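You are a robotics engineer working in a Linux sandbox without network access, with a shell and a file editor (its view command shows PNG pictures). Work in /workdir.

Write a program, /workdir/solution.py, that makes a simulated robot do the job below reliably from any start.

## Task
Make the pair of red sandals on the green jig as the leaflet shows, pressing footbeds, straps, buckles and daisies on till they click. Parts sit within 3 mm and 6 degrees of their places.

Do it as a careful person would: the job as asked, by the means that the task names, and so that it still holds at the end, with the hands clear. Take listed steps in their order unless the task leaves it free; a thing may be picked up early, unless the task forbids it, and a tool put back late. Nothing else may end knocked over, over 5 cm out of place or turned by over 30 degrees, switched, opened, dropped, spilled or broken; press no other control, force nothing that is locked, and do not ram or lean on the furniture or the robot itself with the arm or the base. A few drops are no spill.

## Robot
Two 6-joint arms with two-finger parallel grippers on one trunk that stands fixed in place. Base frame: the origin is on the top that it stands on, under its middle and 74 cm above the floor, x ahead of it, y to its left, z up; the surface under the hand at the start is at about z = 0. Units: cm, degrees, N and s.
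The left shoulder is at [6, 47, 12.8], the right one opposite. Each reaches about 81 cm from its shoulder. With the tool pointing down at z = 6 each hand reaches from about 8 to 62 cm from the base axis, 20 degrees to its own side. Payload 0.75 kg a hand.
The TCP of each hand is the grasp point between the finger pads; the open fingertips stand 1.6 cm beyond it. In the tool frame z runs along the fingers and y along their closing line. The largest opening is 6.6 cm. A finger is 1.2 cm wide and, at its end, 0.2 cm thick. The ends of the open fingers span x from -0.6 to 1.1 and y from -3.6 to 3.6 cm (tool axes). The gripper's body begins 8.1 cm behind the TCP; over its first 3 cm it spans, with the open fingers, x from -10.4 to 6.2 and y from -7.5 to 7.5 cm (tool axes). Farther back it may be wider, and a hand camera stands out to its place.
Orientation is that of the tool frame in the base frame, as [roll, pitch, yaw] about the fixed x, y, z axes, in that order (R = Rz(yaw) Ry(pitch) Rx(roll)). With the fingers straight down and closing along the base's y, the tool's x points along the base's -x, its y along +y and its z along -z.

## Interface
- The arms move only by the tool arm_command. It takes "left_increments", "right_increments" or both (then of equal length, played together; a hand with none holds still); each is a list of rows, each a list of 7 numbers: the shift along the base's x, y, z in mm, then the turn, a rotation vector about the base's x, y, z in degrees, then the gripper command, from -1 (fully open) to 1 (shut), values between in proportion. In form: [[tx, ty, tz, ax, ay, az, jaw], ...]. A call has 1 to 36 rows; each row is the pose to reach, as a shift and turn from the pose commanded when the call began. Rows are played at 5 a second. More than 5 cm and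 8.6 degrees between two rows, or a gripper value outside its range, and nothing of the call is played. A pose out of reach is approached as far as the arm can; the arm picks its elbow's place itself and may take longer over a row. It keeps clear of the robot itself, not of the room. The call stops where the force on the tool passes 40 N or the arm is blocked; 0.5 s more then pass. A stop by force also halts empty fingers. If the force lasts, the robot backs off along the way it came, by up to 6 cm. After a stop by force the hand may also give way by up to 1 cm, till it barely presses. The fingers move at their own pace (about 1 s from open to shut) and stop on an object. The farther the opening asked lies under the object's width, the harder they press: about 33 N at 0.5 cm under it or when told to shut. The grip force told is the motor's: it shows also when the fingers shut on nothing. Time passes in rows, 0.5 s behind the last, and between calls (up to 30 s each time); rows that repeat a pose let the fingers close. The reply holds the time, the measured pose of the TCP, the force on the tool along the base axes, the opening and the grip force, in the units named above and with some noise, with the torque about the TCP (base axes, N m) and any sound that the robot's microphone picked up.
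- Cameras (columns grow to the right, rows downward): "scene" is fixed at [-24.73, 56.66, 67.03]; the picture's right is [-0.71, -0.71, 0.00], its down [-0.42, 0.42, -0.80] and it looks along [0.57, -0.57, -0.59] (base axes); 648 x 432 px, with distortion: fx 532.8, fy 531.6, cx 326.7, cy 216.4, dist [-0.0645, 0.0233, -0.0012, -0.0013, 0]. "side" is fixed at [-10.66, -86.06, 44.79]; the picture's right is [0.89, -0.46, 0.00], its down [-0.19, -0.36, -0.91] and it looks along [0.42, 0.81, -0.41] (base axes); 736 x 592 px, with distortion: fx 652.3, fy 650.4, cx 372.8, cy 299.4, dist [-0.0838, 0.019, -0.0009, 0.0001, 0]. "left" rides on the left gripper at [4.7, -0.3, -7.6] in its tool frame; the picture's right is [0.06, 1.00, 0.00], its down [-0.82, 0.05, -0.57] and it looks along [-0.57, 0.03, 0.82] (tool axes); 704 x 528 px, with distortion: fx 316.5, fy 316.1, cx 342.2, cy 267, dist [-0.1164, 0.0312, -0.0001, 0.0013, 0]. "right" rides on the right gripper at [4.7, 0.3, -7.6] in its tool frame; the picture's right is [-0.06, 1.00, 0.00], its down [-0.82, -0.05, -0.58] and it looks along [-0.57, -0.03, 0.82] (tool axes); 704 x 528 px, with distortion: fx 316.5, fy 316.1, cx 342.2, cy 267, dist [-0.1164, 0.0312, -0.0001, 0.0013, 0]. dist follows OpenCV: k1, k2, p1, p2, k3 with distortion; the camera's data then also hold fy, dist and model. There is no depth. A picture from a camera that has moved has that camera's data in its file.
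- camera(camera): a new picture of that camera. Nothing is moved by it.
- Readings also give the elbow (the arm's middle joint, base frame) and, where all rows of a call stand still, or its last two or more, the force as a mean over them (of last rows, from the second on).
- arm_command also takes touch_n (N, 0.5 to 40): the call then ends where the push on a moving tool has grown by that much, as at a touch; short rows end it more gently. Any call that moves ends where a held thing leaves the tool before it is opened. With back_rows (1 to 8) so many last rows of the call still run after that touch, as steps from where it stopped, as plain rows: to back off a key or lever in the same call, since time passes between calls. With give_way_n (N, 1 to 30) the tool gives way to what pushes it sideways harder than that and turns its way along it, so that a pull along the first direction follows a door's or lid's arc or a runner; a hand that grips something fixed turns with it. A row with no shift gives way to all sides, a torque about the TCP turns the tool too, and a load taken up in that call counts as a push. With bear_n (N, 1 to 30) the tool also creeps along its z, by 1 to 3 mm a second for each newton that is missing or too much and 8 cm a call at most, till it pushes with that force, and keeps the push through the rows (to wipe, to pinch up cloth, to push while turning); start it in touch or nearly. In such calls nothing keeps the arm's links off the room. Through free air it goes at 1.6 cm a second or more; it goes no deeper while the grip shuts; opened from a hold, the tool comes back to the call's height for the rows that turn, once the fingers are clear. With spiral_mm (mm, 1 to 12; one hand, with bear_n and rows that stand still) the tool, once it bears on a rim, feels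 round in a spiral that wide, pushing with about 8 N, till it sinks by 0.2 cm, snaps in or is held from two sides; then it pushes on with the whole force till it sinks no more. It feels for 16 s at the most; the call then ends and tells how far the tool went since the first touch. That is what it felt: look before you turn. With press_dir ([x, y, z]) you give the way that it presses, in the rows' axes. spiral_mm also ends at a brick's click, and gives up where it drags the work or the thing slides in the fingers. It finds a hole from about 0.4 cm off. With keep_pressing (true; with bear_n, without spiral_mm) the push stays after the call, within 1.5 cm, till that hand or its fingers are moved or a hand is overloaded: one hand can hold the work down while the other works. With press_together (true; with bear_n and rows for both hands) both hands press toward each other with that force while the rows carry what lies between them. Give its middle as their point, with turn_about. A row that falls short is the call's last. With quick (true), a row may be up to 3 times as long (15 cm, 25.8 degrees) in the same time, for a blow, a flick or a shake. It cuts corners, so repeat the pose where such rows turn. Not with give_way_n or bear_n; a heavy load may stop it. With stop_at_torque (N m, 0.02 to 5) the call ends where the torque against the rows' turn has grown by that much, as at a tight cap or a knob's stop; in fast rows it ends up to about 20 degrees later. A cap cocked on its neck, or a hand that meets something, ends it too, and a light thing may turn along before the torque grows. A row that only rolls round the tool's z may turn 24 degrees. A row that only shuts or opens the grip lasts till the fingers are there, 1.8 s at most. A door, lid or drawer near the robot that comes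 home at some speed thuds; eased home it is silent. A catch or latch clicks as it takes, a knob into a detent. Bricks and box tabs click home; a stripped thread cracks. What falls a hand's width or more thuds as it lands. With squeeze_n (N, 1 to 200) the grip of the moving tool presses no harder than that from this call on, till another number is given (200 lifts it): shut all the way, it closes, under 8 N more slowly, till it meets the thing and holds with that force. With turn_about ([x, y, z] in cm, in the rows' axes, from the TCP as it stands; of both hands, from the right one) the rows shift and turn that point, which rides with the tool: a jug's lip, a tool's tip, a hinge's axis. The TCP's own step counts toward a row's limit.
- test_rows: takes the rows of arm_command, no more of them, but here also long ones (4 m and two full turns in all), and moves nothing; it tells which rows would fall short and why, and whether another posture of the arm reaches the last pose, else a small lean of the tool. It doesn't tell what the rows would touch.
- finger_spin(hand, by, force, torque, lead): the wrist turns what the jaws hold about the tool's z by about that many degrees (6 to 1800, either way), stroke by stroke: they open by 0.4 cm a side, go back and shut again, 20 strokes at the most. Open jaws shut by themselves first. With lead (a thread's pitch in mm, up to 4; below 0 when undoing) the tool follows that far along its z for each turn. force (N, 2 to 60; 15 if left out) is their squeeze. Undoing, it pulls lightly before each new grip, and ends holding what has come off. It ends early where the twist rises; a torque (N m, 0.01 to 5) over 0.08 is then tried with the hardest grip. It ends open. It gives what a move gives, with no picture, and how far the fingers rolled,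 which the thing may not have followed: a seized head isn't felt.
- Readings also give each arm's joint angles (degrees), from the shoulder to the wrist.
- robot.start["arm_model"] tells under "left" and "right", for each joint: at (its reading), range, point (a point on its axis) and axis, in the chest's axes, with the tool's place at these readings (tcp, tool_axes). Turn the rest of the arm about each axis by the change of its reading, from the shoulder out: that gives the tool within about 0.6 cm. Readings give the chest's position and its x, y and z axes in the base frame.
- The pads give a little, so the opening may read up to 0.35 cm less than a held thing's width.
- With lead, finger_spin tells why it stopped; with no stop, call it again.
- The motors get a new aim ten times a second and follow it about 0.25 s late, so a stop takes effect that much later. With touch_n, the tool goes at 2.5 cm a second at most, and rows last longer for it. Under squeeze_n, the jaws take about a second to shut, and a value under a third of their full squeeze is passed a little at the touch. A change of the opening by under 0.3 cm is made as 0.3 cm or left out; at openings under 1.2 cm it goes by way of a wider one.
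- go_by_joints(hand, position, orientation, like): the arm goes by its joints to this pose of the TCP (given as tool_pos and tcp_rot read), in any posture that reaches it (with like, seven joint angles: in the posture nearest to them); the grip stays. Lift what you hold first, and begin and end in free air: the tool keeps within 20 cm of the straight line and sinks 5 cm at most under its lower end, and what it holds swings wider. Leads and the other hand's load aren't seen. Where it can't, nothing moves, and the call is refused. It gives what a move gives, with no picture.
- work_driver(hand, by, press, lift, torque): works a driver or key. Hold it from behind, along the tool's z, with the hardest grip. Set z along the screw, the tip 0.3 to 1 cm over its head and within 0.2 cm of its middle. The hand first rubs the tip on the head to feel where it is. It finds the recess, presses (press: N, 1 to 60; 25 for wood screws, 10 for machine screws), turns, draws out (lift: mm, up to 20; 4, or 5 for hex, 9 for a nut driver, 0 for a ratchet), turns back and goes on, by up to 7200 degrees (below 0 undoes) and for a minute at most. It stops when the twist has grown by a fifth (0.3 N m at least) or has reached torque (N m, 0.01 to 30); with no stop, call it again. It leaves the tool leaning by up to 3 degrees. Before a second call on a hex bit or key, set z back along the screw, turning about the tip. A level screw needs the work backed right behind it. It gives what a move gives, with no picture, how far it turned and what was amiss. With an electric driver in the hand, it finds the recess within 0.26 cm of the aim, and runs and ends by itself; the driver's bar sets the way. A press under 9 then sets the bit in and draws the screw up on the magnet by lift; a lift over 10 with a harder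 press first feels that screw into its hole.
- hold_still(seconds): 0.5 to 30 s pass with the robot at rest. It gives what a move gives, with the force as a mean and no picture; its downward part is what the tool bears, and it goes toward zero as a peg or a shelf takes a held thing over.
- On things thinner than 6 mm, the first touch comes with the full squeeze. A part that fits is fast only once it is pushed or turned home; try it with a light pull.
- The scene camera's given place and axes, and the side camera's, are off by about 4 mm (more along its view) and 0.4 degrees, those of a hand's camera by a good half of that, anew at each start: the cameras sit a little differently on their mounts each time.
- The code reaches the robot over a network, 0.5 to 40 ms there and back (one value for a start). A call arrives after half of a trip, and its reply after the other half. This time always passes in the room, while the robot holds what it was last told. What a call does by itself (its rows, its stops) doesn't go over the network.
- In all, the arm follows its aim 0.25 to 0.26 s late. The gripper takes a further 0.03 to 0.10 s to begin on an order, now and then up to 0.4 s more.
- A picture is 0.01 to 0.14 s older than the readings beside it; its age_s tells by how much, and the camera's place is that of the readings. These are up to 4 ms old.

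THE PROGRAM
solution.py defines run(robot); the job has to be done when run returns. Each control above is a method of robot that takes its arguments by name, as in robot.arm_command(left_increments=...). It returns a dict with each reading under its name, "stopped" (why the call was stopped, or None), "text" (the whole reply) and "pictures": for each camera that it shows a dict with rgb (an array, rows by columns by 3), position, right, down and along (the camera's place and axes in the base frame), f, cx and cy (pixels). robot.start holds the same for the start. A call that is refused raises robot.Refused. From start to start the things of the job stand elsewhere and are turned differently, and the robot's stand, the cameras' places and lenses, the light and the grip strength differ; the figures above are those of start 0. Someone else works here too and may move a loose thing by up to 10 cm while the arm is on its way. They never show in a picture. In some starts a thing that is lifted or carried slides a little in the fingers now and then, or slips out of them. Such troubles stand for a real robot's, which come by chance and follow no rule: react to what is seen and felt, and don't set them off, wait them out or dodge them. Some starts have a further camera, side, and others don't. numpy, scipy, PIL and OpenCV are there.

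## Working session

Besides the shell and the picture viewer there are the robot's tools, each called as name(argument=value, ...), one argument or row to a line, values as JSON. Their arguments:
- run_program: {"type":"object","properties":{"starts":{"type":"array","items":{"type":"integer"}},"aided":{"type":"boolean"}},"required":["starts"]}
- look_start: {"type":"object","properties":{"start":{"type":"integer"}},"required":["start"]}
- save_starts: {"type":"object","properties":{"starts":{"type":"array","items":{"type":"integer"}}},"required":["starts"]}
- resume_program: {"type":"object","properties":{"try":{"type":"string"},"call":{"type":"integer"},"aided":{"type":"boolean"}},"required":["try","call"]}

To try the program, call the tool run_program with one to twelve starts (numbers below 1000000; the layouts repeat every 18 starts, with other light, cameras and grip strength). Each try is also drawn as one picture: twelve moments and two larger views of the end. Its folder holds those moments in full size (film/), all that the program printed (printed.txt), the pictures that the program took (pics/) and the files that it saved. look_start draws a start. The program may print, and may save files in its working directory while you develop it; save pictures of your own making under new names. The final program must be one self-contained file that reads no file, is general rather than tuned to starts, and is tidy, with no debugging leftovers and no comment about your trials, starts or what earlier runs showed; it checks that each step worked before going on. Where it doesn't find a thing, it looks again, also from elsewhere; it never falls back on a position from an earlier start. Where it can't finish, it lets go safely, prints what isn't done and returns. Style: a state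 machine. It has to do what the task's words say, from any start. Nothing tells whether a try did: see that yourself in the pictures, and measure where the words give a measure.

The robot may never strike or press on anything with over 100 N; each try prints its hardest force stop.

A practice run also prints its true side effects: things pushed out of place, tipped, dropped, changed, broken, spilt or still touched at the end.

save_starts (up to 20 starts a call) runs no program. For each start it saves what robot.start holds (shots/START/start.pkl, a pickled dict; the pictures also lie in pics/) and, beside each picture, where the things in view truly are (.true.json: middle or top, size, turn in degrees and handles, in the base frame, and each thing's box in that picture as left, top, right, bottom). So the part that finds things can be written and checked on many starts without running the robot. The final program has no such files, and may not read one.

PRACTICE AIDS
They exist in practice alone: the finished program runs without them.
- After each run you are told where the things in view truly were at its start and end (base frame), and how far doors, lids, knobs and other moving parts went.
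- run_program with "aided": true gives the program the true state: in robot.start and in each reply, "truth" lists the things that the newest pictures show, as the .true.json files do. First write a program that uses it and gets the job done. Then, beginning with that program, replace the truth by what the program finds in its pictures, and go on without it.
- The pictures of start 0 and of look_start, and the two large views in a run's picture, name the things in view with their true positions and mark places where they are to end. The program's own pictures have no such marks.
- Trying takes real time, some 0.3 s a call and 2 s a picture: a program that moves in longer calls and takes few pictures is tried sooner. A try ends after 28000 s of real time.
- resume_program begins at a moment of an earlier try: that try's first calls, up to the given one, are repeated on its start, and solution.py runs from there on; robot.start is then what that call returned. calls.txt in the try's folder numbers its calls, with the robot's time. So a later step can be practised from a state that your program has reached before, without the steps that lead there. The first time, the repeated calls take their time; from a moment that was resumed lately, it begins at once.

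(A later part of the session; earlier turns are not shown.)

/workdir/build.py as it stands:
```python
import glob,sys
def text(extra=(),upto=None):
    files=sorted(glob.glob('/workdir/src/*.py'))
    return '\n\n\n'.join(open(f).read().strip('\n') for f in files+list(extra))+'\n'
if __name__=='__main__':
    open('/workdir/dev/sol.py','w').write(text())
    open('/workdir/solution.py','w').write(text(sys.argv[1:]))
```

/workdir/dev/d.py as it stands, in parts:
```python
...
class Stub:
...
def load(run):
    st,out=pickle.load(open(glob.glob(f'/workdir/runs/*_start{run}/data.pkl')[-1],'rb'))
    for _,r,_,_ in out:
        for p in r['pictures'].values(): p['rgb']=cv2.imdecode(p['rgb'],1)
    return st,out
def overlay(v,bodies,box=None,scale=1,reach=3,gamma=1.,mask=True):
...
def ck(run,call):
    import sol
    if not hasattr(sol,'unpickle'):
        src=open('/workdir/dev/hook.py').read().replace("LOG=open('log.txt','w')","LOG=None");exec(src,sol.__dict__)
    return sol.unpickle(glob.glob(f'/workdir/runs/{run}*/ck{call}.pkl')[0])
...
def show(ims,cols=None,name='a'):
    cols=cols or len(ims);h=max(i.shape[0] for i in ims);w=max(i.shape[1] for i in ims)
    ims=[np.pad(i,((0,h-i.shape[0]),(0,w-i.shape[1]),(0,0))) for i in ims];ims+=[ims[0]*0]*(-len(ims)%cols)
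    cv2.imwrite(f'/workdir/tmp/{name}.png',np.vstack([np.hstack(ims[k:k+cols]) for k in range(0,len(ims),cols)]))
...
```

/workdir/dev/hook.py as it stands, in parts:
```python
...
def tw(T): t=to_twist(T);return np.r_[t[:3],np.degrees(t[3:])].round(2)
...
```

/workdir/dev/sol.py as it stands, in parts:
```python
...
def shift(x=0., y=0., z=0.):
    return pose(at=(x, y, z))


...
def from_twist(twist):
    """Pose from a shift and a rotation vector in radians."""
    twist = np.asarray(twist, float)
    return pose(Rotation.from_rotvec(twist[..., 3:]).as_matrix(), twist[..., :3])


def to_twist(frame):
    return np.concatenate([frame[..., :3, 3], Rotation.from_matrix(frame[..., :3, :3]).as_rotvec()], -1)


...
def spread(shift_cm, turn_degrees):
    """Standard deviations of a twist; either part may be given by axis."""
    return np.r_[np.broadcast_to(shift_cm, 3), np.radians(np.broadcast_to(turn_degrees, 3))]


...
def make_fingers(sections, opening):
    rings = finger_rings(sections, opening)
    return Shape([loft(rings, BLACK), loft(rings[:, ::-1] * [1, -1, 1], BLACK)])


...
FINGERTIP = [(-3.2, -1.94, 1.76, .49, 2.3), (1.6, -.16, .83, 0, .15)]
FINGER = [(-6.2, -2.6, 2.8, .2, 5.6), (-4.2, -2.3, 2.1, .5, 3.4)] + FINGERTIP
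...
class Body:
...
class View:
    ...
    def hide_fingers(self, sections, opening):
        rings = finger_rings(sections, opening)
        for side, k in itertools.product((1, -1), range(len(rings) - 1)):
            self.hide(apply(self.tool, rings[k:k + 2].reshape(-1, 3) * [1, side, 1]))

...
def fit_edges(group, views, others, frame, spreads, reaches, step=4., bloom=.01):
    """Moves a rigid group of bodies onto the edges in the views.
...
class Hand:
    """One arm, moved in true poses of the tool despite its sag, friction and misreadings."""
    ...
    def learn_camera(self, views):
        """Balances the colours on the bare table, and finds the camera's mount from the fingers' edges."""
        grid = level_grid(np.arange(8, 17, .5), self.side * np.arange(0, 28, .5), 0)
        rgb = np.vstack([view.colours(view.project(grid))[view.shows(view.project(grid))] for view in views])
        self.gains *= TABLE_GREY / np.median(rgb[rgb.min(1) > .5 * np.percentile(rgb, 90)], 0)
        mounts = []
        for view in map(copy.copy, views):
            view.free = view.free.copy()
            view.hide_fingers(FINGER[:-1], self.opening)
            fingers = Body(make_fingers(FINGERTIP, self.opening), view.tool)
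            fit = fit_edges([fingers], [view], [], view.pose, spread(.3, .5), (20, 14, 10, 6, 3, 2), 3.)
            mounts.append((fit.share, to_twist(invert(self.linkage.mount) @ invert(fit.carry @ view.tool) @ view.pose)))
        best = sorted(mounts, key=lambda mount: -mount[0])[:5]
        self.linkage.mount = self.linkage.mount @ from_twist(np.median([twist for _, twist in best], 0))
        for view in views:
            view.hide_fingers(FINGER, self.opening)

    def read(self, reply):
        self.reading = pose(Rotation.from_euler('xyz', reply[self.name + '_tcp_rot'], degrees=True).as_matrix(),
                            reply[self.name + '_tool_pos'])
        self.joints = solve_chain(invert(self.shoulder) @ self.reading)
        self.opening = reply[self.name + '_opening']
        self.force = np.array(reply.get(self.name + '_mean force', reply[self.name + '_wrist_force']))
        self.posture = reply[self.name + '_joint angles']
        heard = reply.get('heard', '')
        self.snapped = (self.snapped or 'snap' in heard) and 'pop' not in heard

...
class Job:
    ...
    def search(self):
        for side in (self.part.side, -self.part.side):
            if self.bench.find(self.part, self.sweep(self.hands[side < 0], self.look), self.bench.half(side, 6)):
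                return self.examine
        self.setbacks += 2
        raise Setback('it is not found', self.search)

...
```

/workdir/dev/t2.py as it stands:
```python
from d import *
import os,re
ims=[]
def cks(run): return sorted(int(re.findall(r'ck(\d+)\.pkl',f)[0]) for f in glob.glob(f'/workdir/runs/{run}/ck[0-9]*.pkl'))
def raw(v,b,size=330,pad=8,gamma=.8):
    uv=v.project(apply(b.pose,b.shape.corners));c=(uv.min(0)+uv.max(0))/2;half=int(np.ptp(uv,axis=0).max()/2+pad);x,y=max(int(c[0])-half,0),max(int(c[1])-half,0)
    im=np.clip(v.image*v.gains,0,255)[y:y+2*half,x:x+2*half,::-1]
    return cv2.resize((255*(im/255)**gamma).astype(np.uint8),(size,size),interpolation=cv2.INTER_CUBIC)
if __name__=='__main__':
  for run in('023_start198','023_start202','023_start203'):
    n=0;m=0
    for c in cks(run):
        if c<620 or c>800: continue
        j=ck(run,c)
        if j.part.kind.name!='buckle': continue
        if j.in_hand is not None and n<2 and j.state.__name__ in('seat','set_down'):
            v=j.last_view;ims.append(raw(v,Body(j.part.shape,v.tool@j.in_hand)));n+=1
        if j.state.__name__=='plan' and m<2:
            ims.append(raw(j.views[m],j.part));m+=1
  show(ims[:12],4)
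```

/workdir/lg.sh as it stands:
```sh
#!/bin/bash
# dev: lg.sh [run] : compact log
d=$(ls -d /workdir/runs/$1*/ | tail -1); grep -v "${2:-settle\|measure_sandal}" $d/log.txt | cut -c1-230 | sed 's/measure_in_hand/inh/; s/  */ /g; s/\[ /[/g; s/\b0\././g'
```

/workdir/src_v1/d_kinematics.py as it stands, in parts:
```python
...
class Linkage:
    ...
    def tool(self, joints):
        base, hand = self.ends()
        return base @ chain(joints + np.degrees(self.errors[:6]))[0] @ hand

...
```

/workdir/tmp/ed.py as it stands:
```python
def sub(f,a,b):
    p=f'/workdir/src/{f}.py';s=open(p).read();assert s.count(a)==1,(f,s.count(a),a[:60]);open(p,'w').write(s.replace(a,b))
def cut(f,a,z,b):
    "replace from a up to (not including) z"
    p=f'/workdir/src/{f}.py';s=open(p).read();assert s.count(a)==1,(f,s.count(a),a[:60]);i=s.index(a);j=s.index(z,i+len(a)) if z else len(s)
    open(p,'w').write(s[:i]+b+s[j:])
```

View /workdir/tmp/a.png

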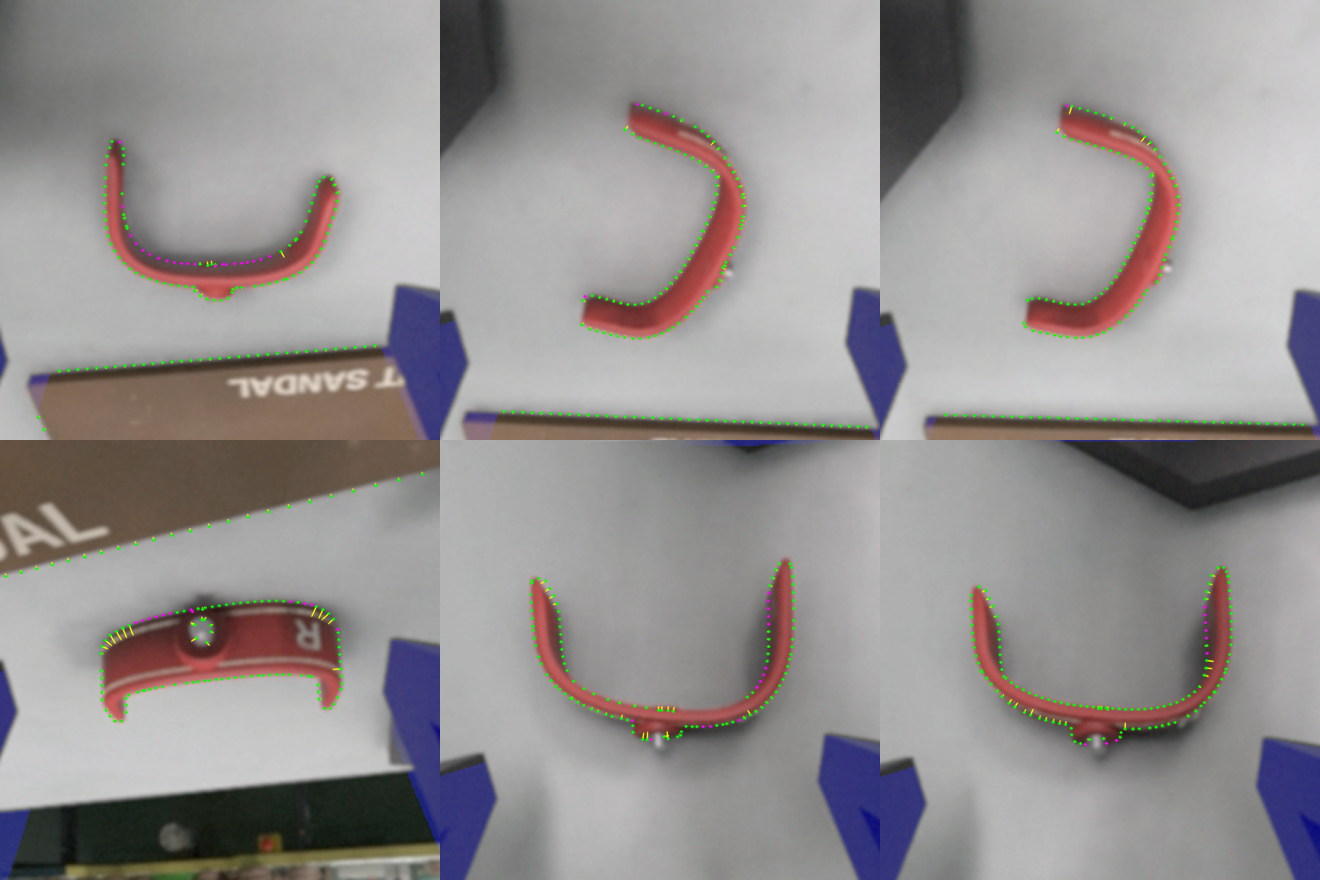

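```bash
cd /workdir && cat > dev/gs.py <<'E'
import re,sys,glob,collections
S=collections.defaultdict(list)
for d in sorted(glob.glob(f'/workdir/runs/{sys.argv[1]}*/')):
    try: L=open(d+'log.txt').read().split('\n')
    except: continue
    for i,l in enumerate(L):
        m=re.match(r'\[\d+\] examine \w+ (.*)',l)
        if m: part=m[1]
        m=re.search(r'choose_step \w+ w(\S+) tilt (\d+)>(\d+)',l)
        if m and 'examine' in L[i-1]:
            t=re.findall(r' t(\d+)',L[i-1]);res='ok'
            for n in L[i+1:]:
                if n.startswith('['): break
                if n.startswith('!!'): res=d[-4:-1]+':'+n.split()[2]+':'+n.split(':')[1][9:32];break
            S[part,m[1],'flat' if int(t[-1])>50 else 'up'].append((int(m[2]),res))
for k,v in sorted(S.items()): print(k,len(v),[t for t,r in v if r=='ok' and t>10],[x for x in v if x[1]!='ok'])
E
python dev/gs.py '02[35]'
```

```text
('buckle', '1.9', 'flat') 9 [37, 53, 38, 38] [(37, '202:carry:it has shifted in the f'), (52, '203:approach:it has been moved'), (52, '203:approach:it has been moved'), (52, '203:approach:it has been moved')]
('buckle', '1.9', 'up') 19 [22, 15, 22, 22, 22, 22, 15, 22, 22, 22, 22, 11] [(23, '198:carry:it has shifted in the f'), (20, '200:carry:it has shifted in the f'), (22, '200:carry:it is not seen in the f'), (22, '201:carry:it has shifted in the f'), (22, '201:carry:it has shifted in the f'), (22, '202:seat:it is not seen in the f')]
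('buckle', '2.4', 'flat') 1 [] [(30, '202:carry:it has shifted in the f')]
('buckle', '2.4', 'up') 3 [23, 22, 15] []
('daisy', '1.9', 'flat') 1 [40] []
('daisy', '1.9', 'up') 16 [22, 22, 23, 22, 22, 22, 22, 22, 22, 22, 22, 15, 22, 38] [(22, '198:approach:it has been moved'), (22, '207:carry:it has shifted in the f')]
('footbed', '5.46', 'up') 23 [23] [(0, '205:pick:it is not properly betw'), (0, '205:pick:it is not properly betw'), (23, '205:pick:it is not properly betw')]
('heel strap', '5.2', 'up') 20 [11, 11] []
('instep strap', '5.4', 'flat') 15 [38, 30, 52, 45, 37, 38, 45, 45, 37, 30, 37, 45] []
('instep strap', '5.4', 'up') 20 [] []
('outsole', '5.6', 'up') 39 [] [(5, '204:inspect:it does not sit in its '), (0, '204:inspect:it does not sit in its '), (0, '204:search:it is not found'), (0, '206:inspect:it does not sit in its '), (0, '206:inspect:it does not sit in its '), (0, '206:inspect:it does not sit in its '), (7, '206:inspect:it does not sit in its '), (0, '206:inspect:it does not sit in its '), (0, '206:inspect:it does not sit in its '), (7, '206:inspect:it does not sit in its '), (0, '206:inspect:it does not sit in its '), (7, '206:inspect:it does not sit in its '), (0, '206:inspect:it does not sit in its '), (0, '206:inspect:it does not sit in its '), (0, '206:inspect:it does not sit in its '), (7, '206:inspect:it does not sit in its '), (6, '209:inspect:it does not sit in its '), (0, '209:inspect:it does not sit in its ')]
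('toe strap', '1.6', 'up') 21 [] [(0, '205:seat:it has popped off again'), (0, '207:seat:it has popped off again')]
('toe strap', '6.4', 'flat') 34 [45, 24, 38, 38, 15, 45, 45, 38, 13, 38, 38, 45, 53, 38, 53, 15, 45, 35, 53, 39, 30, 38, 45] [(45, '205:pick:it is not properly betw'), (30, '205:pick:the fingers do not get '), (38, '205:pick:the fingers do not get '), (30, '205:pick:the fingers do not get '), (38, '205:pick:it is not properly betw'), (30, '205:pick:stopped in row 3 (right'), (37, '205:pick:stopped in row 3 (right')]
```

```bash
cd /workdir/dev && cat > t6.py <<'E'
from t2 import *
for f in sorted(glob.glob('/workdir/runs/02[35]*/')):
    run=f.split('/')[-2];j=ck(run,cks(run)[0])
    print(run[-3:],[np.r_[h.linkage.mount[:3,3],Rotation.from_matrix(h.linkage.mount[:3,:3]).as_euler('xyz',degrees=True)].round(2).tolist() for h in j.hands])
j=ck('025_start205','survey');ims=[]
for h in j.hands:
  for v in j.sweeps[h.name][:2]:
    v.free[:]=1;v.hide_fingers(FINGER[:-1],6.6)
    F=Body(make_fingers(FINGERTIP,6.6),v.tool);ims.append(overlay(v,[F],(130,200,630,420),1.4,3,.5,False))
show(ims,2)
E
python t6.py
```

```text
198 [[4.5, -0.1, -7.44, -34.94, 0.29, 86.71], [4.74, -0.03, -7.34, -34.7, -0.08, 93.34]]
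199 [[4.44, -0.39, -7.06, -34.8, 0.25, 86.47], [4.52, 0.28, -7.37, -35.12, -0.05, 93.66]]
200 [[4.6, -0.21, -7.84, -34.72, 0.28, 86.38], [4.77, 0.04, -7.42, -35.05, -0.37, 93.48]]
201 [[4.61, -0.35, -7.84, -34.99, 0.07, 86.55], [4.41, 0.61, -7.15, -35.22, 0.03, 93.49]]
202 [[4.76, -0.4, -7.5, -34.95, 0.21, 86.49], [4.27, 0.37, -7.3, -34.87, -0.15, 93.43]]
203 [[4.57, -0.19, -7.44, -35.1, 0.28, 86.33], [4.76, 0.36, -7.64, -35.08, 0.13, 93.59]]
204 [[4.41, -0.43, -7.51, -34.97, 0.29, 86.4], [4.73, 0.15, -7.64, -35.0, -0.27, 93.65]]
205 [[4.83, -0.49, -7.71, -34.97, 0.27, 86.37], [4.57, 0.26, -7.87, -35.52, 0.15, 93.57]]
206 [[4.78, -0.43, -7.31, -34.96, 0.24, 86.48], [4.56, 0.27, -7.6, -35.06, -0.05, 93.53]]
207 [[4.75, -0.4, -7.43, -35.03, 0.08, 86.12], [5.07, 0.18, -7.69, -34.92, -0.21, 93.57]]
208 [[4.8, -0.27, -7.11, -35.17, -0.02, 86.47], [4.52, 0.35, -7.35, -34.78, 0.13, 93.5]]
209 [[4.83, -0.54, -7.9, -34.8, 0.38, 86.44], [4.73, 0.28, -7.78, -34.7, -0.24, 93.33]]
```

View /workdir/tmp/a.png

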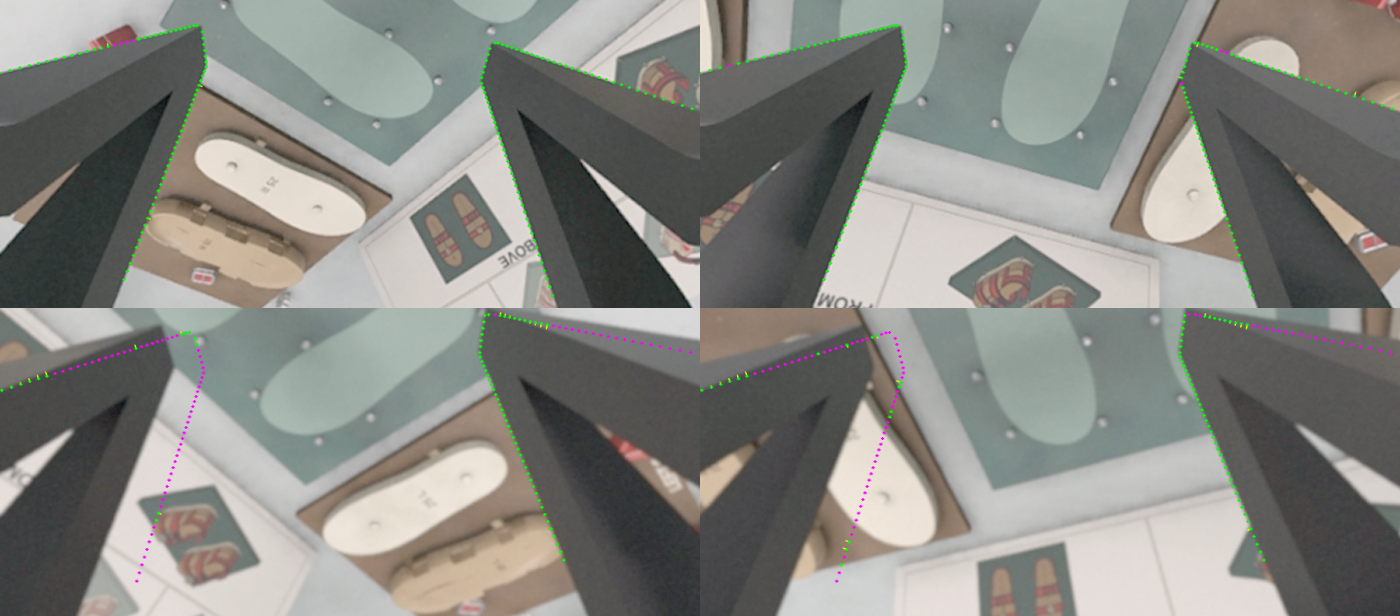

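```bash
cd /workdir/tmp && cat > e1.py <<'E'
from ed import *
cut('f_hand',"        mounts = []\n","    def read(",'''        nudges = list(itertools.product((-.35, 0, .35), repeat=3))
        for trials, count in ((zip(itertools.cycle(views), nudges), 1), (itertools.product(views, [(0, 0, 0)]), 5)):
            best = sorted(itertools.starmap(self.fit_fingers, trials), key=lambda fit: -fit[0])[:count]
            self.linkage.mount = self.linkage.mount @ from_twist(np.median([twist for _, twist in best], 0))
        for view in views:
            view.hide_fingers(FINGER, self.opening)

    def fit_fingers(self, view, nudge):
        """How well the fingers fit a view when sought from this nudge, and the change of the mount that it calls for."""
        view = copy.copy(view)
        view.free = view.free.copy()
        view.hide_fingers(FINGER[:-1], self.opening)
        fingers = Body(make_fingers(FINGERTIP, self.opening), view.tool @ shift(*nudge))
        fit = fit_edges([fingers], [view], [], view.pose, spread(.3, .5), (20, 14, 10, 6, 3, 2), 3.)
        return fit.share, to_twist(invert(fit.carry @ fingers.pose @ self.linkage.mount) @ view.pose)

''')
E
python e1.py; cd ..;python build.py dev/hook.py; cd dev; cat > t6.py <<'E'
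from t2 import *
for f in sorted(glob.glob('/workdir/runs/025*/')):
    run=f.split('/')[-2];j=ck(run,'survey');out=[]
    for h in j.hands:
        V=j.sweeps[h.name];old=h.linkage.mount.copy();h.opening=6.6
        st=pickle.load(open('/workdir/shots/0/start.pkl','rb'));h.linkage.mount=Hand(Stub(st),h.name).linkage.mount
        for v in V: v.free[:]=0;v.free[25:-25,35:-35]=1
        t=time.time();h.learn_camera(V);t=time.time()-t
        for v in V: v.free[:]=0;v.free[25:-25,35:-35]=1
        out+=[tw(invert(old)@h.linkage.mount),np.round(sorted(h.fit_fingers(v,(0,0,0))[0] for v in V)[::5],2),round(t,1)]
    print(run[-3:],*out)
E
python t6.py
```

```text
204 [-0.01  0.    0.   -0.    0.07  0.  ] [0.89 0.94 0.97] 1.8 [ 0.01 -0.   -0.   -0.   -0.04  0.  ] [0.91 0.96 0.97] 1.7
205 [-0.01 -0.   -0.    0.    0.07  0.01] [0.93 0.95 0.98] 1.8 [ 0.37 -0.01  1.03  0.61 -0.18 -0.46] [0.92 0.96 0.98] 1.8
206 [-0.01 -0.    0.   -0.    0.06  0.01] [0.92 0.96 0.98] 1.8 [ 0.    0.   -0.    0.02 -0.01 -0.  ] [0.94 0.97 0.97] 1.9
207 [-0.01 -0.    0.02  0.    0.02 -0.  ] [0.93 0.95 0.98] 1.7 [ 0.   -0.01  0.02 -0.03 -0.02 -0.01] [0.91 0.95 0.98] 1.7
208 [-0.   -0.    0.   -0.    0.01  0.  ] [0.92 0.96 0.98] 1.8 [-0.    0.    0.    0.02  0.   -0.  ] [0.92 0.96 0.98] 1.9
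209 [-0.01  0.01 -0.02  0.04  0.08  0.02] [0.93 0.94 0.97] 1.7 [ 0.    0.01 -0.02  0.02 -0.02 -0.01] [0.94 0.97 0.98] 1.8
```

```bash
cd /workdir; ./lg.sh 025_start207 | sed -n '/examine left toe/,$p' | cut -c1-170 | head -70; grep -n -A22 "def release" src_v1/k_job.py | head -40
```

```text
[432] examine left toe strap
 examine .84 f0.89 true [35.8, 46.4, 1.3] y131.0 t93 me [36.72 46.75 1.31] y131 t94
 choose_step left w6.4 tilt 35>60 [12. 19. .]
 measure_load .86 [-.08 . .14 -.41 -.35 .15] o6.26
 measure_load .84 [-.07 -. .13 -.45 -.85 .11] o6.26
[461] examine left toe strap
 examine .89 f0.92 true [11.1, 18.9, 2.1] y99.0 t0 me [11.95 19.08 2.21] y100 t0
 choose_step left w1.6 tilt 0>0 True
 measure_load .92 [-.06 . .09 -1.05 .9 .19] o1.49
 measure_load .92 [-.06 .01 .11 -.94 .86 .38] o1.49
 measure_load .87 [-.05 .01 .1 -1.04 .69 .44] o1.49
 push [.01 -.05 .3 ] 4:5/.08 7:11/.02 10:15/.01 13:18/-.00 16:20/-.01 19:25/-.07 [-. .05] SNAP
 inspect .81 [-.05 -.07 -.09 -.33 -.18 -.29] sandal [.01 .04 .48] true [34.4, 10.4, 5.6] y-90.0 t0 me [35.3 10.63 5.62] y-89 t0
[503] examine right toe strap
 examine .79 f0.89 true [17.0, -33.4, 1.1] y-62.0 t101 me [17.98 -33.45 1.11] y-62 t103
 choose_step right w6.4 tilt 10>22 [9.89 -18.63 .8 ]
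 measure_load .85 [.03 .03 -.07 .4 .86 .65] o6.26
 measure_load .86 [.04 .01 -.13 .5 .78 .39] o6.26
[532] examine right toe strap
 examine .76 f0.86 true [11.0, -19.0, .8] y79.0 t90 me [12. -18.96 .78] y79 t90
 choose_step right w6.4 tilt 53>38 [12. -19. .]
 measure_load .60/.79 [-.19 .04 .06 1.02 -.19 .26] o6.26
 measure_load .89 [-.16 -.02 .02 -.15 .2 -.54] o6.26
[559] examine right toe strap
 examine .93 f0.93 true [11.1, -19.0, 2.1] y80.0 t0 me [12.09 -18.97 2.15] y80 t0
 choose_step right w1.6 tilt 0>0 True
 measure_load .90 [.12 -.01 .05 .13 .68 -.25] o1.49
 measure_load .90 [.09 -.02 .08 -.01 1.01 -.38] o1.49
 measure_load .93 [.12 -.02 .03 -.02 .75 -.51] o1.49
 push [-.01 .01 .15] 4:9/.05 7:12/.04 10:15/.03 13:16/.03 16:22/-.08 [. -.05] SNAP
 >> 595 pop
!! [596] seat right toe strap: Setback it has popped off again
[596] examine right toe strap
 examine .85 f0.93 true [34.4, -.3, 5.5] y-90.0 t0 me [35.27 -.24 5.57] y-90 t0
 choose_step left w1.6 tilt 7>7 True
 holds_fast True
[619] examine left buckle
 >> 625 stopped in row 19 (left hand): the arm was blocked (arm near the robot's body); the commanded pose is now the measured one 
!! [625] examine left buckle: Blocked stopped in row 19 (left hand): the arm was blocked (arm near the robot's body); the commanded pose i
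[627] examine left buckle
 examine .96 f0.89 true [17.6, 39.0, 1.2] y-50.0 t0 me [18.39 39.21 1.22] y130 t0
 choose_step left w1.9 tilt 22>23 True
 measure_load .97 [.18 . -.18 -.12 -4.73 -.28] o1.82
 measure_load .89 [.08 . -.18 -.16 -.14 -.34] o1.82
 measure_load .95 [.14 .01 -.23 -.01 -1.87 -.28] o1.82
 push [.05 -.06 .47] 4:7/.40 7:11/.41 10:15/.36 [-. .12] SNAP
 inspect .85 [-.03 .03 -.03 1.17 -1.01 -1.41] sandal [. .08 .64] true [30.3, 10.8, 8.7] y89.0 t0 me [31.18 11.01 8.72] y-89 t0
[692] examine right buckle
 examine .96 f0.88 true [42.0, -31.8, 1.2] y-48.0 t0 me [43.04 -31.7 1.2 ] y132 t0
 choose_step right w1.9 tilt 22>23 True
 measure_load .97 [.17 -. -.28 .1 .38 -.41] o1.84
 measure_load .95 [.18 -. -.33 .04 .62 -.27] o1.84
 measure_load .97 [.17 -. -.33 -.09 .95 -.43] o1.84
 push [.08 .1 .53] 4:8/.50 7:14/.50 10:16/.38 [.01 -.17] SNAP
 inspect .84 [-.08 -.01 -.03 -1.28 -.91 1.02] sandal [.15 -.09 .85] true [30.2, -.9, 8.7] y-88.0 t0 me [31.07 -.85 8.72] y91 t0
[729] examine left daisy
 examine .90 f0.90 true [40.5, 43.5, 1.3] y129.0 t0 me [41.33 43.8 1.25] y-51 t0
 choose_step left w1.9 tilt 22>23 True
 measure_load .69 [-.12 .02 .1 .04 4.08 -.61] o1.84
 measure_load .69 [-.1 . .08 .08 3.71 .29] o1.84
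 measure_load .62/.67 [-. -. -.05 -.24 1.1 .47] o1.84
 push [.07 -.13 .41] 4:13/.42 7:16/.43 10:20/.41 13:22/.36 [.14 -.16] -
 measure_load .67/.87 [-.66 -.09 .51 -2.33 22.02 4.06] o1.84
 choose_step left w1.9 tilt 18>2 [14. 19. .]
 measure_load .55/.55 [.18 .01 .07 -.13 -8.34 -.08] o1.82
!! [776] carry left daisy: Setback it has shifted in the fingers
 choose_step left w1.9 tilt 2>9 True
 measure_load .88 [.09 -.01 -.27 -.08 2.65 -.25] o1.82
 measure_load .87 [.04 -.01 -.18 -.25 2.61 -.08] o1.82
 push [.05 -.08 .17] 4:6/-.31 [-.01 -.02] SNAP
159:    def release(self):
160-        self.part.pose, self.in_hand = self.hand.tool @ self.in_hand, None
161-        self.hand.set_grip(self.step.grasp.gap)
162-        self.hand.slide(backed_off(self.hand.tool, self.step.grasp, STAND_OFF), .7)
163-
164-    def press_until_snap(self, contact):
165-        """Presses harder and harder; gives up where the tool stays too high or sinks too far."""
166-        hand, before = self.hand, 0
167-        for force in PRESSES:
168-            hand.push(contact, np.r_[np.linspace(before, force, 2), force, force])
169-            height, before = hand.tool[2, 3] - contact[2, 3], force
170-            if hand.snapped or hand.force[2] > MOST_FORCE or height < -.7 or (height > .45 and force > 10):
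171-                break
172-        hand.push(contact, np.array([before / 2, 0, 0, 0]))
173-
174-    # ---- states
175-
176-    def survey(self):
177-        """Calibrates both arms on the jig and the boards, and finds the parts."""
178-        self.bench = Bench(self.hands)
179-        for hand in self.hands:
180-            hand.recover_aim()
181-        self.hand = self.hand or self.hands[1]
```

```bash
cd /workdir; cat src/d_kinematics.py | head -90; cat src/e_room.py; cd dev; cat > t6.py <<'E'
from t2 import *
for run,c in(('025_start207','fail625'),('025_start205','fail848'),('025_start205','fail855')):
    j=ck(run,c);h=j.hand;print(h.name,h.joints,h.tool[:3].round(2).tolist(),j.part.middle,[x.tool[:3,3] for x in j.hands],len(j.views))
E
python t6.py
```

```text
# ---------------------------------------------------------------- kinematics

UPPER_ARM, FOREARM, WRIST_TO_TCP = np.array([5.955, 0, 30]), 30., 20.
JOINT_LOW = np.array([-170, -95, 27, -150, 14, -171])
JOINT_HIGH = np.array([170, 67, 165, 150, 123, 171])
STIFFNESS = np.radians([43, 265, 227, 10, 37, 10.4]) * 100  # N cm per degree


def chain(joints):
    """Tool pose from the shoulder, with a point on each joint's axis and that axis."""
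    joints = np.asarray(joints, float)
    rotation, place = np.eye(3), np.zeros(joints.shape[:-1] + (3,))
    links = {1: UPPER_ARM, 2: np.array([0, 0, FOREARM]), 5: np.array([0, 0, WRIST_TO_TCP])}
    points, axes = [], []
    for k, axis in enumerate((2, 1, 1, 2, 1, 2)):
        rotation = rotation @ turn(axis, joints[..., k])
        points.append(place)
        axes.append(rotation[..., axis])
        if k in links:
            place = place + rotation @ links[k]
    return pose(rotation, place), np.stack(points, -2), np.stack(axes, -2)


def solve_chain(tool):
    """Elbow-up joint angles for tool poses given from the shoulder; NaN out of reach."""
    wrist = tool[..., :3, 3] - WRIST_TO_TCP * tool[..., :3, 2]
    upper, crook = np.linalg.norm(UPPER_ARM), np.arctan2(UPPER_ARM[0], UPPER_ARM[2])
    cosine = ((wrist ** 2).sum(-1) - upper ** 2 - FOREARM ** 2) / (2 * upper * FOREARM)
    bend = np.arccos(np.where(np.abs(cosine) <= 1, cosine, np.nan))
    waist = np.arctan2(wrist[..., 1], wrist[..., 0])
    lean = (np.arctan2(np.hypot(wrist[..., 0], wrist[..., 1]), wrist[..., 2])
            - np.arctan2(FOREARM * np.sin(bend), upper + FOREARM * np.cos(bend)))
    forearm = turn(2, np.degrees(waist)) @ turn(1, np.degrees(lean + bend))
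    rest = np.swapaxes(forearm, -1, -2) @ tool[..., :3, :3]
    return np.degrees(np.stack([
        waist, lean - crook, bend + crook, np.arctan2(rest[..., 1, 2], rest[..., 0, 2]),
        np.arccos(np.clip(rest[..., 2, 2], -1, 1)), np.arctan2(rest[..., 2, 1], -rest[..., 2, 0])], -1))


def within_limits(joints, margin=0.):
    return ((joints > JOINT_LOW + margin) & (joints < JOINT_HIGH - margin)).all(-1)


def sag_and_friction(joints):
    """How far each joint hangs under its aim, and half the width of its dead band."""
    tool, points, axes = chain(joints)
    levers = np.stack([points[2] - points[1], points[3] - points[2], 20 * tool[:3, 2], 20 * tool[:3, 0]])
    moments = axes @ np.cross(levers, [0, 0, -1 / 30]).T
    weights = np.array([[0, 0, 0, 0], [.7, .6, 0, 0], [0, .44, .23, -.16],
                        [0, 0, .8, 0], [0, 0, .3, 0], [0, 0, 0, 0]])
    sag = (moments * weights).sum(1)
    return sag, np.array([.145, .152 + .649 * abs(sag[1]), .39, .2, .23, .16])


class Linkage:
    """Maps an arm's joint readings to the true poses of its camera and fingers."""

    PRIOR = np.r_[np.radians([1.5, 1.5, 1.5, 3, 3, 3]), spread(.8, 1.), spread(.12, .25)]

    def __init__(self, shoulder, mount):
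        self.shoulder, self.mount = shoulder, mount
        self.errors = np.zeros(18)  # joint offsets, twist of the base, twist of the hand

    def ends(self):
        """What comes before the first joint and after the last one."""
        return (self.shoulder @ from_twist(self.errors[6:12]),
                self.mount @ from_twist(self.errors[12:]) @ invert(self.mount))

    def tool(self, joints):
        base, hand = self.ends()
        return base @ chain(joints + np.degrees(self.errors[:6]))[0] @ hand

    def camera(self, joints):
        return self.tool(joints) @ self.mount

    def joints(self, tool):
        base, hand = self.ends()
        return solve_chain(invert(base) @ tool @ invert(hand)) - np.degrees(self.errors[:6])

    def slopes(self, joints):
        """Twist of the camera, in its own axes, for each of the errors: (n, 6, 18)."""
        base, _ = self.ends()
        _, points, axes = chain(joints + np.degrees(self.errors[:6]))
        camera = self.camera(joints)
        count = len(camera)
        points = np.concatenate([apply(base, points), np.tile(base[:3, 3], (count, 6, 1))], 1)
        axes = np.concatenate([axes @ base[:3, :3].T, np.tile(np.eye(6, 3, -3), (count, 1, 1))], 1)
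        shifts = np.cross(axes, camera[:, None, :3, 3] - points)
        shifts[:, 6:9] = np.eye(3)
        rows = np.concatenate([shifts @ camera[:, :3, :3], axes @ camera[:, :3, :3]], 2)
# ---------------------------------------------------------------- free space

BASE_RADIUS, BASE_TOP, POLE_RADIUS = 10.5, 8., 5.
LEAFLET_GAP, LEAFLET_HALF_WIDTH, LEAFLET_SLOPE, LEAFLET_TOP = 15., 22., 2., 30.


@functools.lru_cache(maxsize=None)
def gripper_points(opening):
    """Points on the gripper in tool axes, and the level of clearance that each needs."""
    sections = np.array(FINGER)
    depths = np.r_[np.linspace(1.6, -.8, 9), np.linspace(-1.4, -6.2, 8)]
    rings = finger_rings(np.c_[depths, np.array([np.interp(depths, sections[:, 0], column)
                                                 for column in sections.T[1:]]).T], opening)
    rings = np.concatenate([rings, (2 * rings + rings[:, [1, 0, 3, 2]]) / 3], 1).reshape(-1, 3)
    fingers = np.vstack([rings, rings * [1, -1, 1]])
    rim = oblong(8.3, 7.5, 1.5, 2) + (-2.1, 0)
    rim = np.vstack([rim + share * (np.roll(rim, 1, 0) - rim) for share in np.arange(8) / 8])
    wrist = 4.5 * turn(2, np.arange(12) * 30)[:, :2, 0]
    body = np.vstack([raised(rim, -8.1), raised(rim[::3] / 2, -8.1), raised(rim[::2], -11.5),
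                      *[raised(wrist, z) for z in (-16, -20, -24)]])
    return np.vstack([fingers, body]), np.r_[np.digitize(-fingers[:, 2], [0, 3]), np.full(len(body), 3)]


class Room:
    """Height maps of what stands on the table, grown by margins from narrow to wide."""

    CELL, CORNER, SIZE = .15, np.array([-15., -66.]), (580, 880)
    MARGINS = (1, 2, 3, 5, 8, 12)  # cells

    def __init__(self, bodies, bases, leaflet, floor=0):
        x, y = np.ogrid[:self.SIZE[0], :self.SIZE[1]]
        x, y = (x + .5) * self.CELL + self.CORNER[0], (y + .5) * self.CELL + self.CORNER[1]
        heights = np.clip((x - leaflet[0]) * LEAFLET_SLOPE, 0, LEAFLET_TOP) * (abs(y - leaflet[1]) < LEAFLET_HALF_WIDTH)
        heights[np.hypot(x, y) < POLE_RADIUS] = 200
        for base in bases:
            heights[np.hypot(x - base[0], y - base[1]) < BASE_RADIUS] = BASE_TOP
        heights = np.maximum(heights, floor).astype(np.float32)
        for body in bodies:
            dots = apply(body.pose, body.shape.dots(self.CELL / 1.4)[0])
            np.maximum.at(heights.ravel(), self.cells(dots), dots[:, 2].astype(np.float32))
        maps = []
        for margin in range(1, self.MARGINS[-1] + 1):
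            heights = cv2.dilate(heights, cv2.getStructuringElement(
                cv2.MORPH_RECT if margin % 3 == 2 else cv2.MORPH_CROSS, (3, 3)))
            if margin in self.MARGINS:
                maps.append(heights.ravel() + np.float32(.6 * margin * self.CELL))
        self.maps = np.array(maps)

    def cells(self, points):
        row, column = [np.clip(((points[..., k] - self.CORNER[k]) / self.CELL).astype(np.int32), 0, self.SIZE[k] - 1)
                       for k in (0, 1)]
        return row * self.SIZE[1] + column

    def ground(self, points, level=0):
        """Height of the highest thing under and round the points."""
        return self.maps[level, self.cells(points)] - .6 * self.MARGINS[level] * self.CELL

    def roominess(self, poses, points, levels, sink=0.):
        """0 where the points collide at these poses, up to 3 where they have plenty of room."""
        world = apply(poses.astype(np.float32), points.astype(np.float32))
        cells, z = self.cells(world), world[..., 2] - np.reshape(sink, (-1, 1))
        return sum((z > self.maps[np.minimum(levels + extra, len(self.maps) - 1), cells]).all(-1).astype(int)
                   for extra in range(3))
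left [-34.64 -30.21 139.1    1.09  71.08 -59.7 ] [[-0.91, -0.4, 0.07, 22.39], [-0.4, 0.92, 0.03, 36.7], [-0.08, -0.0, -1.0, 12.26]] [18.37 39.3   1.22] [array([22.39, 36.7 , 12.26]), array([ 31.15, -45.01,  20.16])] 2
right [ 87.92 -51.46 151.96  -9.5   78.23  91.64] [[-0.98, 0.03, 0.2, 10.92], [0.03, 1.0, -0.0, -36.71], [-0.2, 0.0, -0.98, 10.39]] [ 13.23 -37.31   0.81] [array([31.04, 44.83, 20.09]), array([ 10.92, -36.71,  10.39])] 2
right [ 86.94 -50.87 151.95  -9.4   77.73  90.95] [[-0.98, 0.03, 0.2, 11.05], [0.03, 1.0, -0.01, -36.63], [-0.2, -0.0, -0.98, 10.29]] [ 13.23 -37.31   0.81] [array([31.04, 44.83, 20.09]), array([ 11.05, -36.63,  10.29])] 2
```

```bash
cd /workdir; grep -H "MOVED\|has been moved\|not where it was" runs/0[12]*/log.txt | cut -c6-150 | head -40; cat shots/0/pics/000_scene.true.json | head -c 1800
```

```text
019_start185/log.txt:!! [545] approach right toe strap: Setback it has been moved
019_start188/log.txt:!! [961] examine right daisy: Setback it is not where it was
023_start198/log.txt:!! [859] approach right daisy: Setback it has been moved
023_start198/log.txt:!! [866] examine right daisy: Setback it is not where it was
023_start199/log.txt:!! [771] examine right buckle: Setback it is not where it was
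023_start201/log.txt:!! [706] examine right buckle: Setback it is not where it was
023_start203/log.txt:!! [485] examine left toe strap: Setback it is not where it was
023_start203/log.txt:!! [702] approach left buckle: Setback it has been moved
023_start203/log.txt:!! [714] approach left buckle: Setback it has been moved
023_start203/log.txt:!! [726] approach left buckle: Setback it has been moved
023_start203/log.txt:!! [733] examine left buckle: Setback it is not where it was
025_start205/log.txt:   MOVED 670 left child outsole [35.7, 5.4, 2.6] [35.7, 5.6, 3.1]
025_start205/log.txt:   MOVED 670 heel strap [29.6, -5.6, 5.7] [29.5, 5.7, 6.2]
025_start208/log.txt:!! [612] examine left buckle: Setback it is not where it was
{"time_s": 0.0, "things": [{"name": "sandal jig", "centre": [35.5, -5.0, 1.3], "size": [23.0, 21.5, 2.5], "yaw": -90.0, "tilt": 0, "foot_top_z": [0.0, 2.5], "box": [255, 180, 407, 280]}, {"name": "left child outsole", "centre": [40.2, 14.0, 2.3], "size": [6.4, 16.7, 1.5], "yaw": -90.0, "tilt": 0, "foot_top_z": [1.5, 3.0], "box": [240, 239, 274, 280]}, {"name": "right child outsole", "centre": [40.2, -24.0, 2.3], "size": [6.4, 16.7, 1.5], "yaw": -90.0, "tilt": 0, "foot_top_z": [1.5, 3.0], "box": [342, 160, 404, 194]}, {"name": "left child footbed", "centre": [42.2, 24.4, 2.4], "size": [6.2, 16.5, 1.7], "yaw": -78.0, "tilt": 0, "foot_top_z": [1.5, 3.2], "box": [151, 249, 200, 294]}, {"name": "heel strap", "centre": [25.3, 15.4, 3.1], "size": [5.1, 4.4, 4.6], "yaw": 5.0, "tilt": 0, "foot_top_z": [0.8, 5.4], "box": [267, 274, 302, 316]}, {"name": "left instep strap", "centre": [27.1, 23.7, 1.9], "size": [5.4, 2.2, 5.3], "yaw": 22.0, "tilt": 90, "foot_top_z": [0.8, 3.0], "box": [232, 304, 258, 338]}, {"name": "buckle", "centre": [23.2, 10.1, 1.2], "size": [2.4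, 1.9, 0.8], "yaw": -27.0, "tilt": 0, "foot_top_z": [0.8, 1.7], "box": [312, 285, 327, 298]}, {"name": "left toe strap", "centre": [28.6, 35.8, 1.3], "size": [6.4, 1.6, 4.3], "yaw": -175.0, "tilt": 112, "foot_top_z": [-0.3, 3.0], "box": [161, 335, 181, 373]}, {"name": "daisy button", "centre": [40.9, 34.6, 1.3], "size": [2.0, 2.0, 0.9], "yaw": -117.0, "tilt": 0, "foot_top_z": [0.8, 1.7], "box": [134, 306, 148, 317]}, {"name": "right child footbed", "centre": [40.2, -33.7, 2.4], "size": [6.2, 16.5, 1.7], "yaw": -90.0, "tilt": 0, "foot_top_z": [1.5, 3.2], "box": [369, 143, 430, 176]}, {"name": "heel strap", "centre": [26.7, -24.7, 3.1], "size": [5.1, 4.4, 4.6], "yaw": 87.0, "tilt": 0, "foot_top_z": [0.8, 5.4], "box": [413
```

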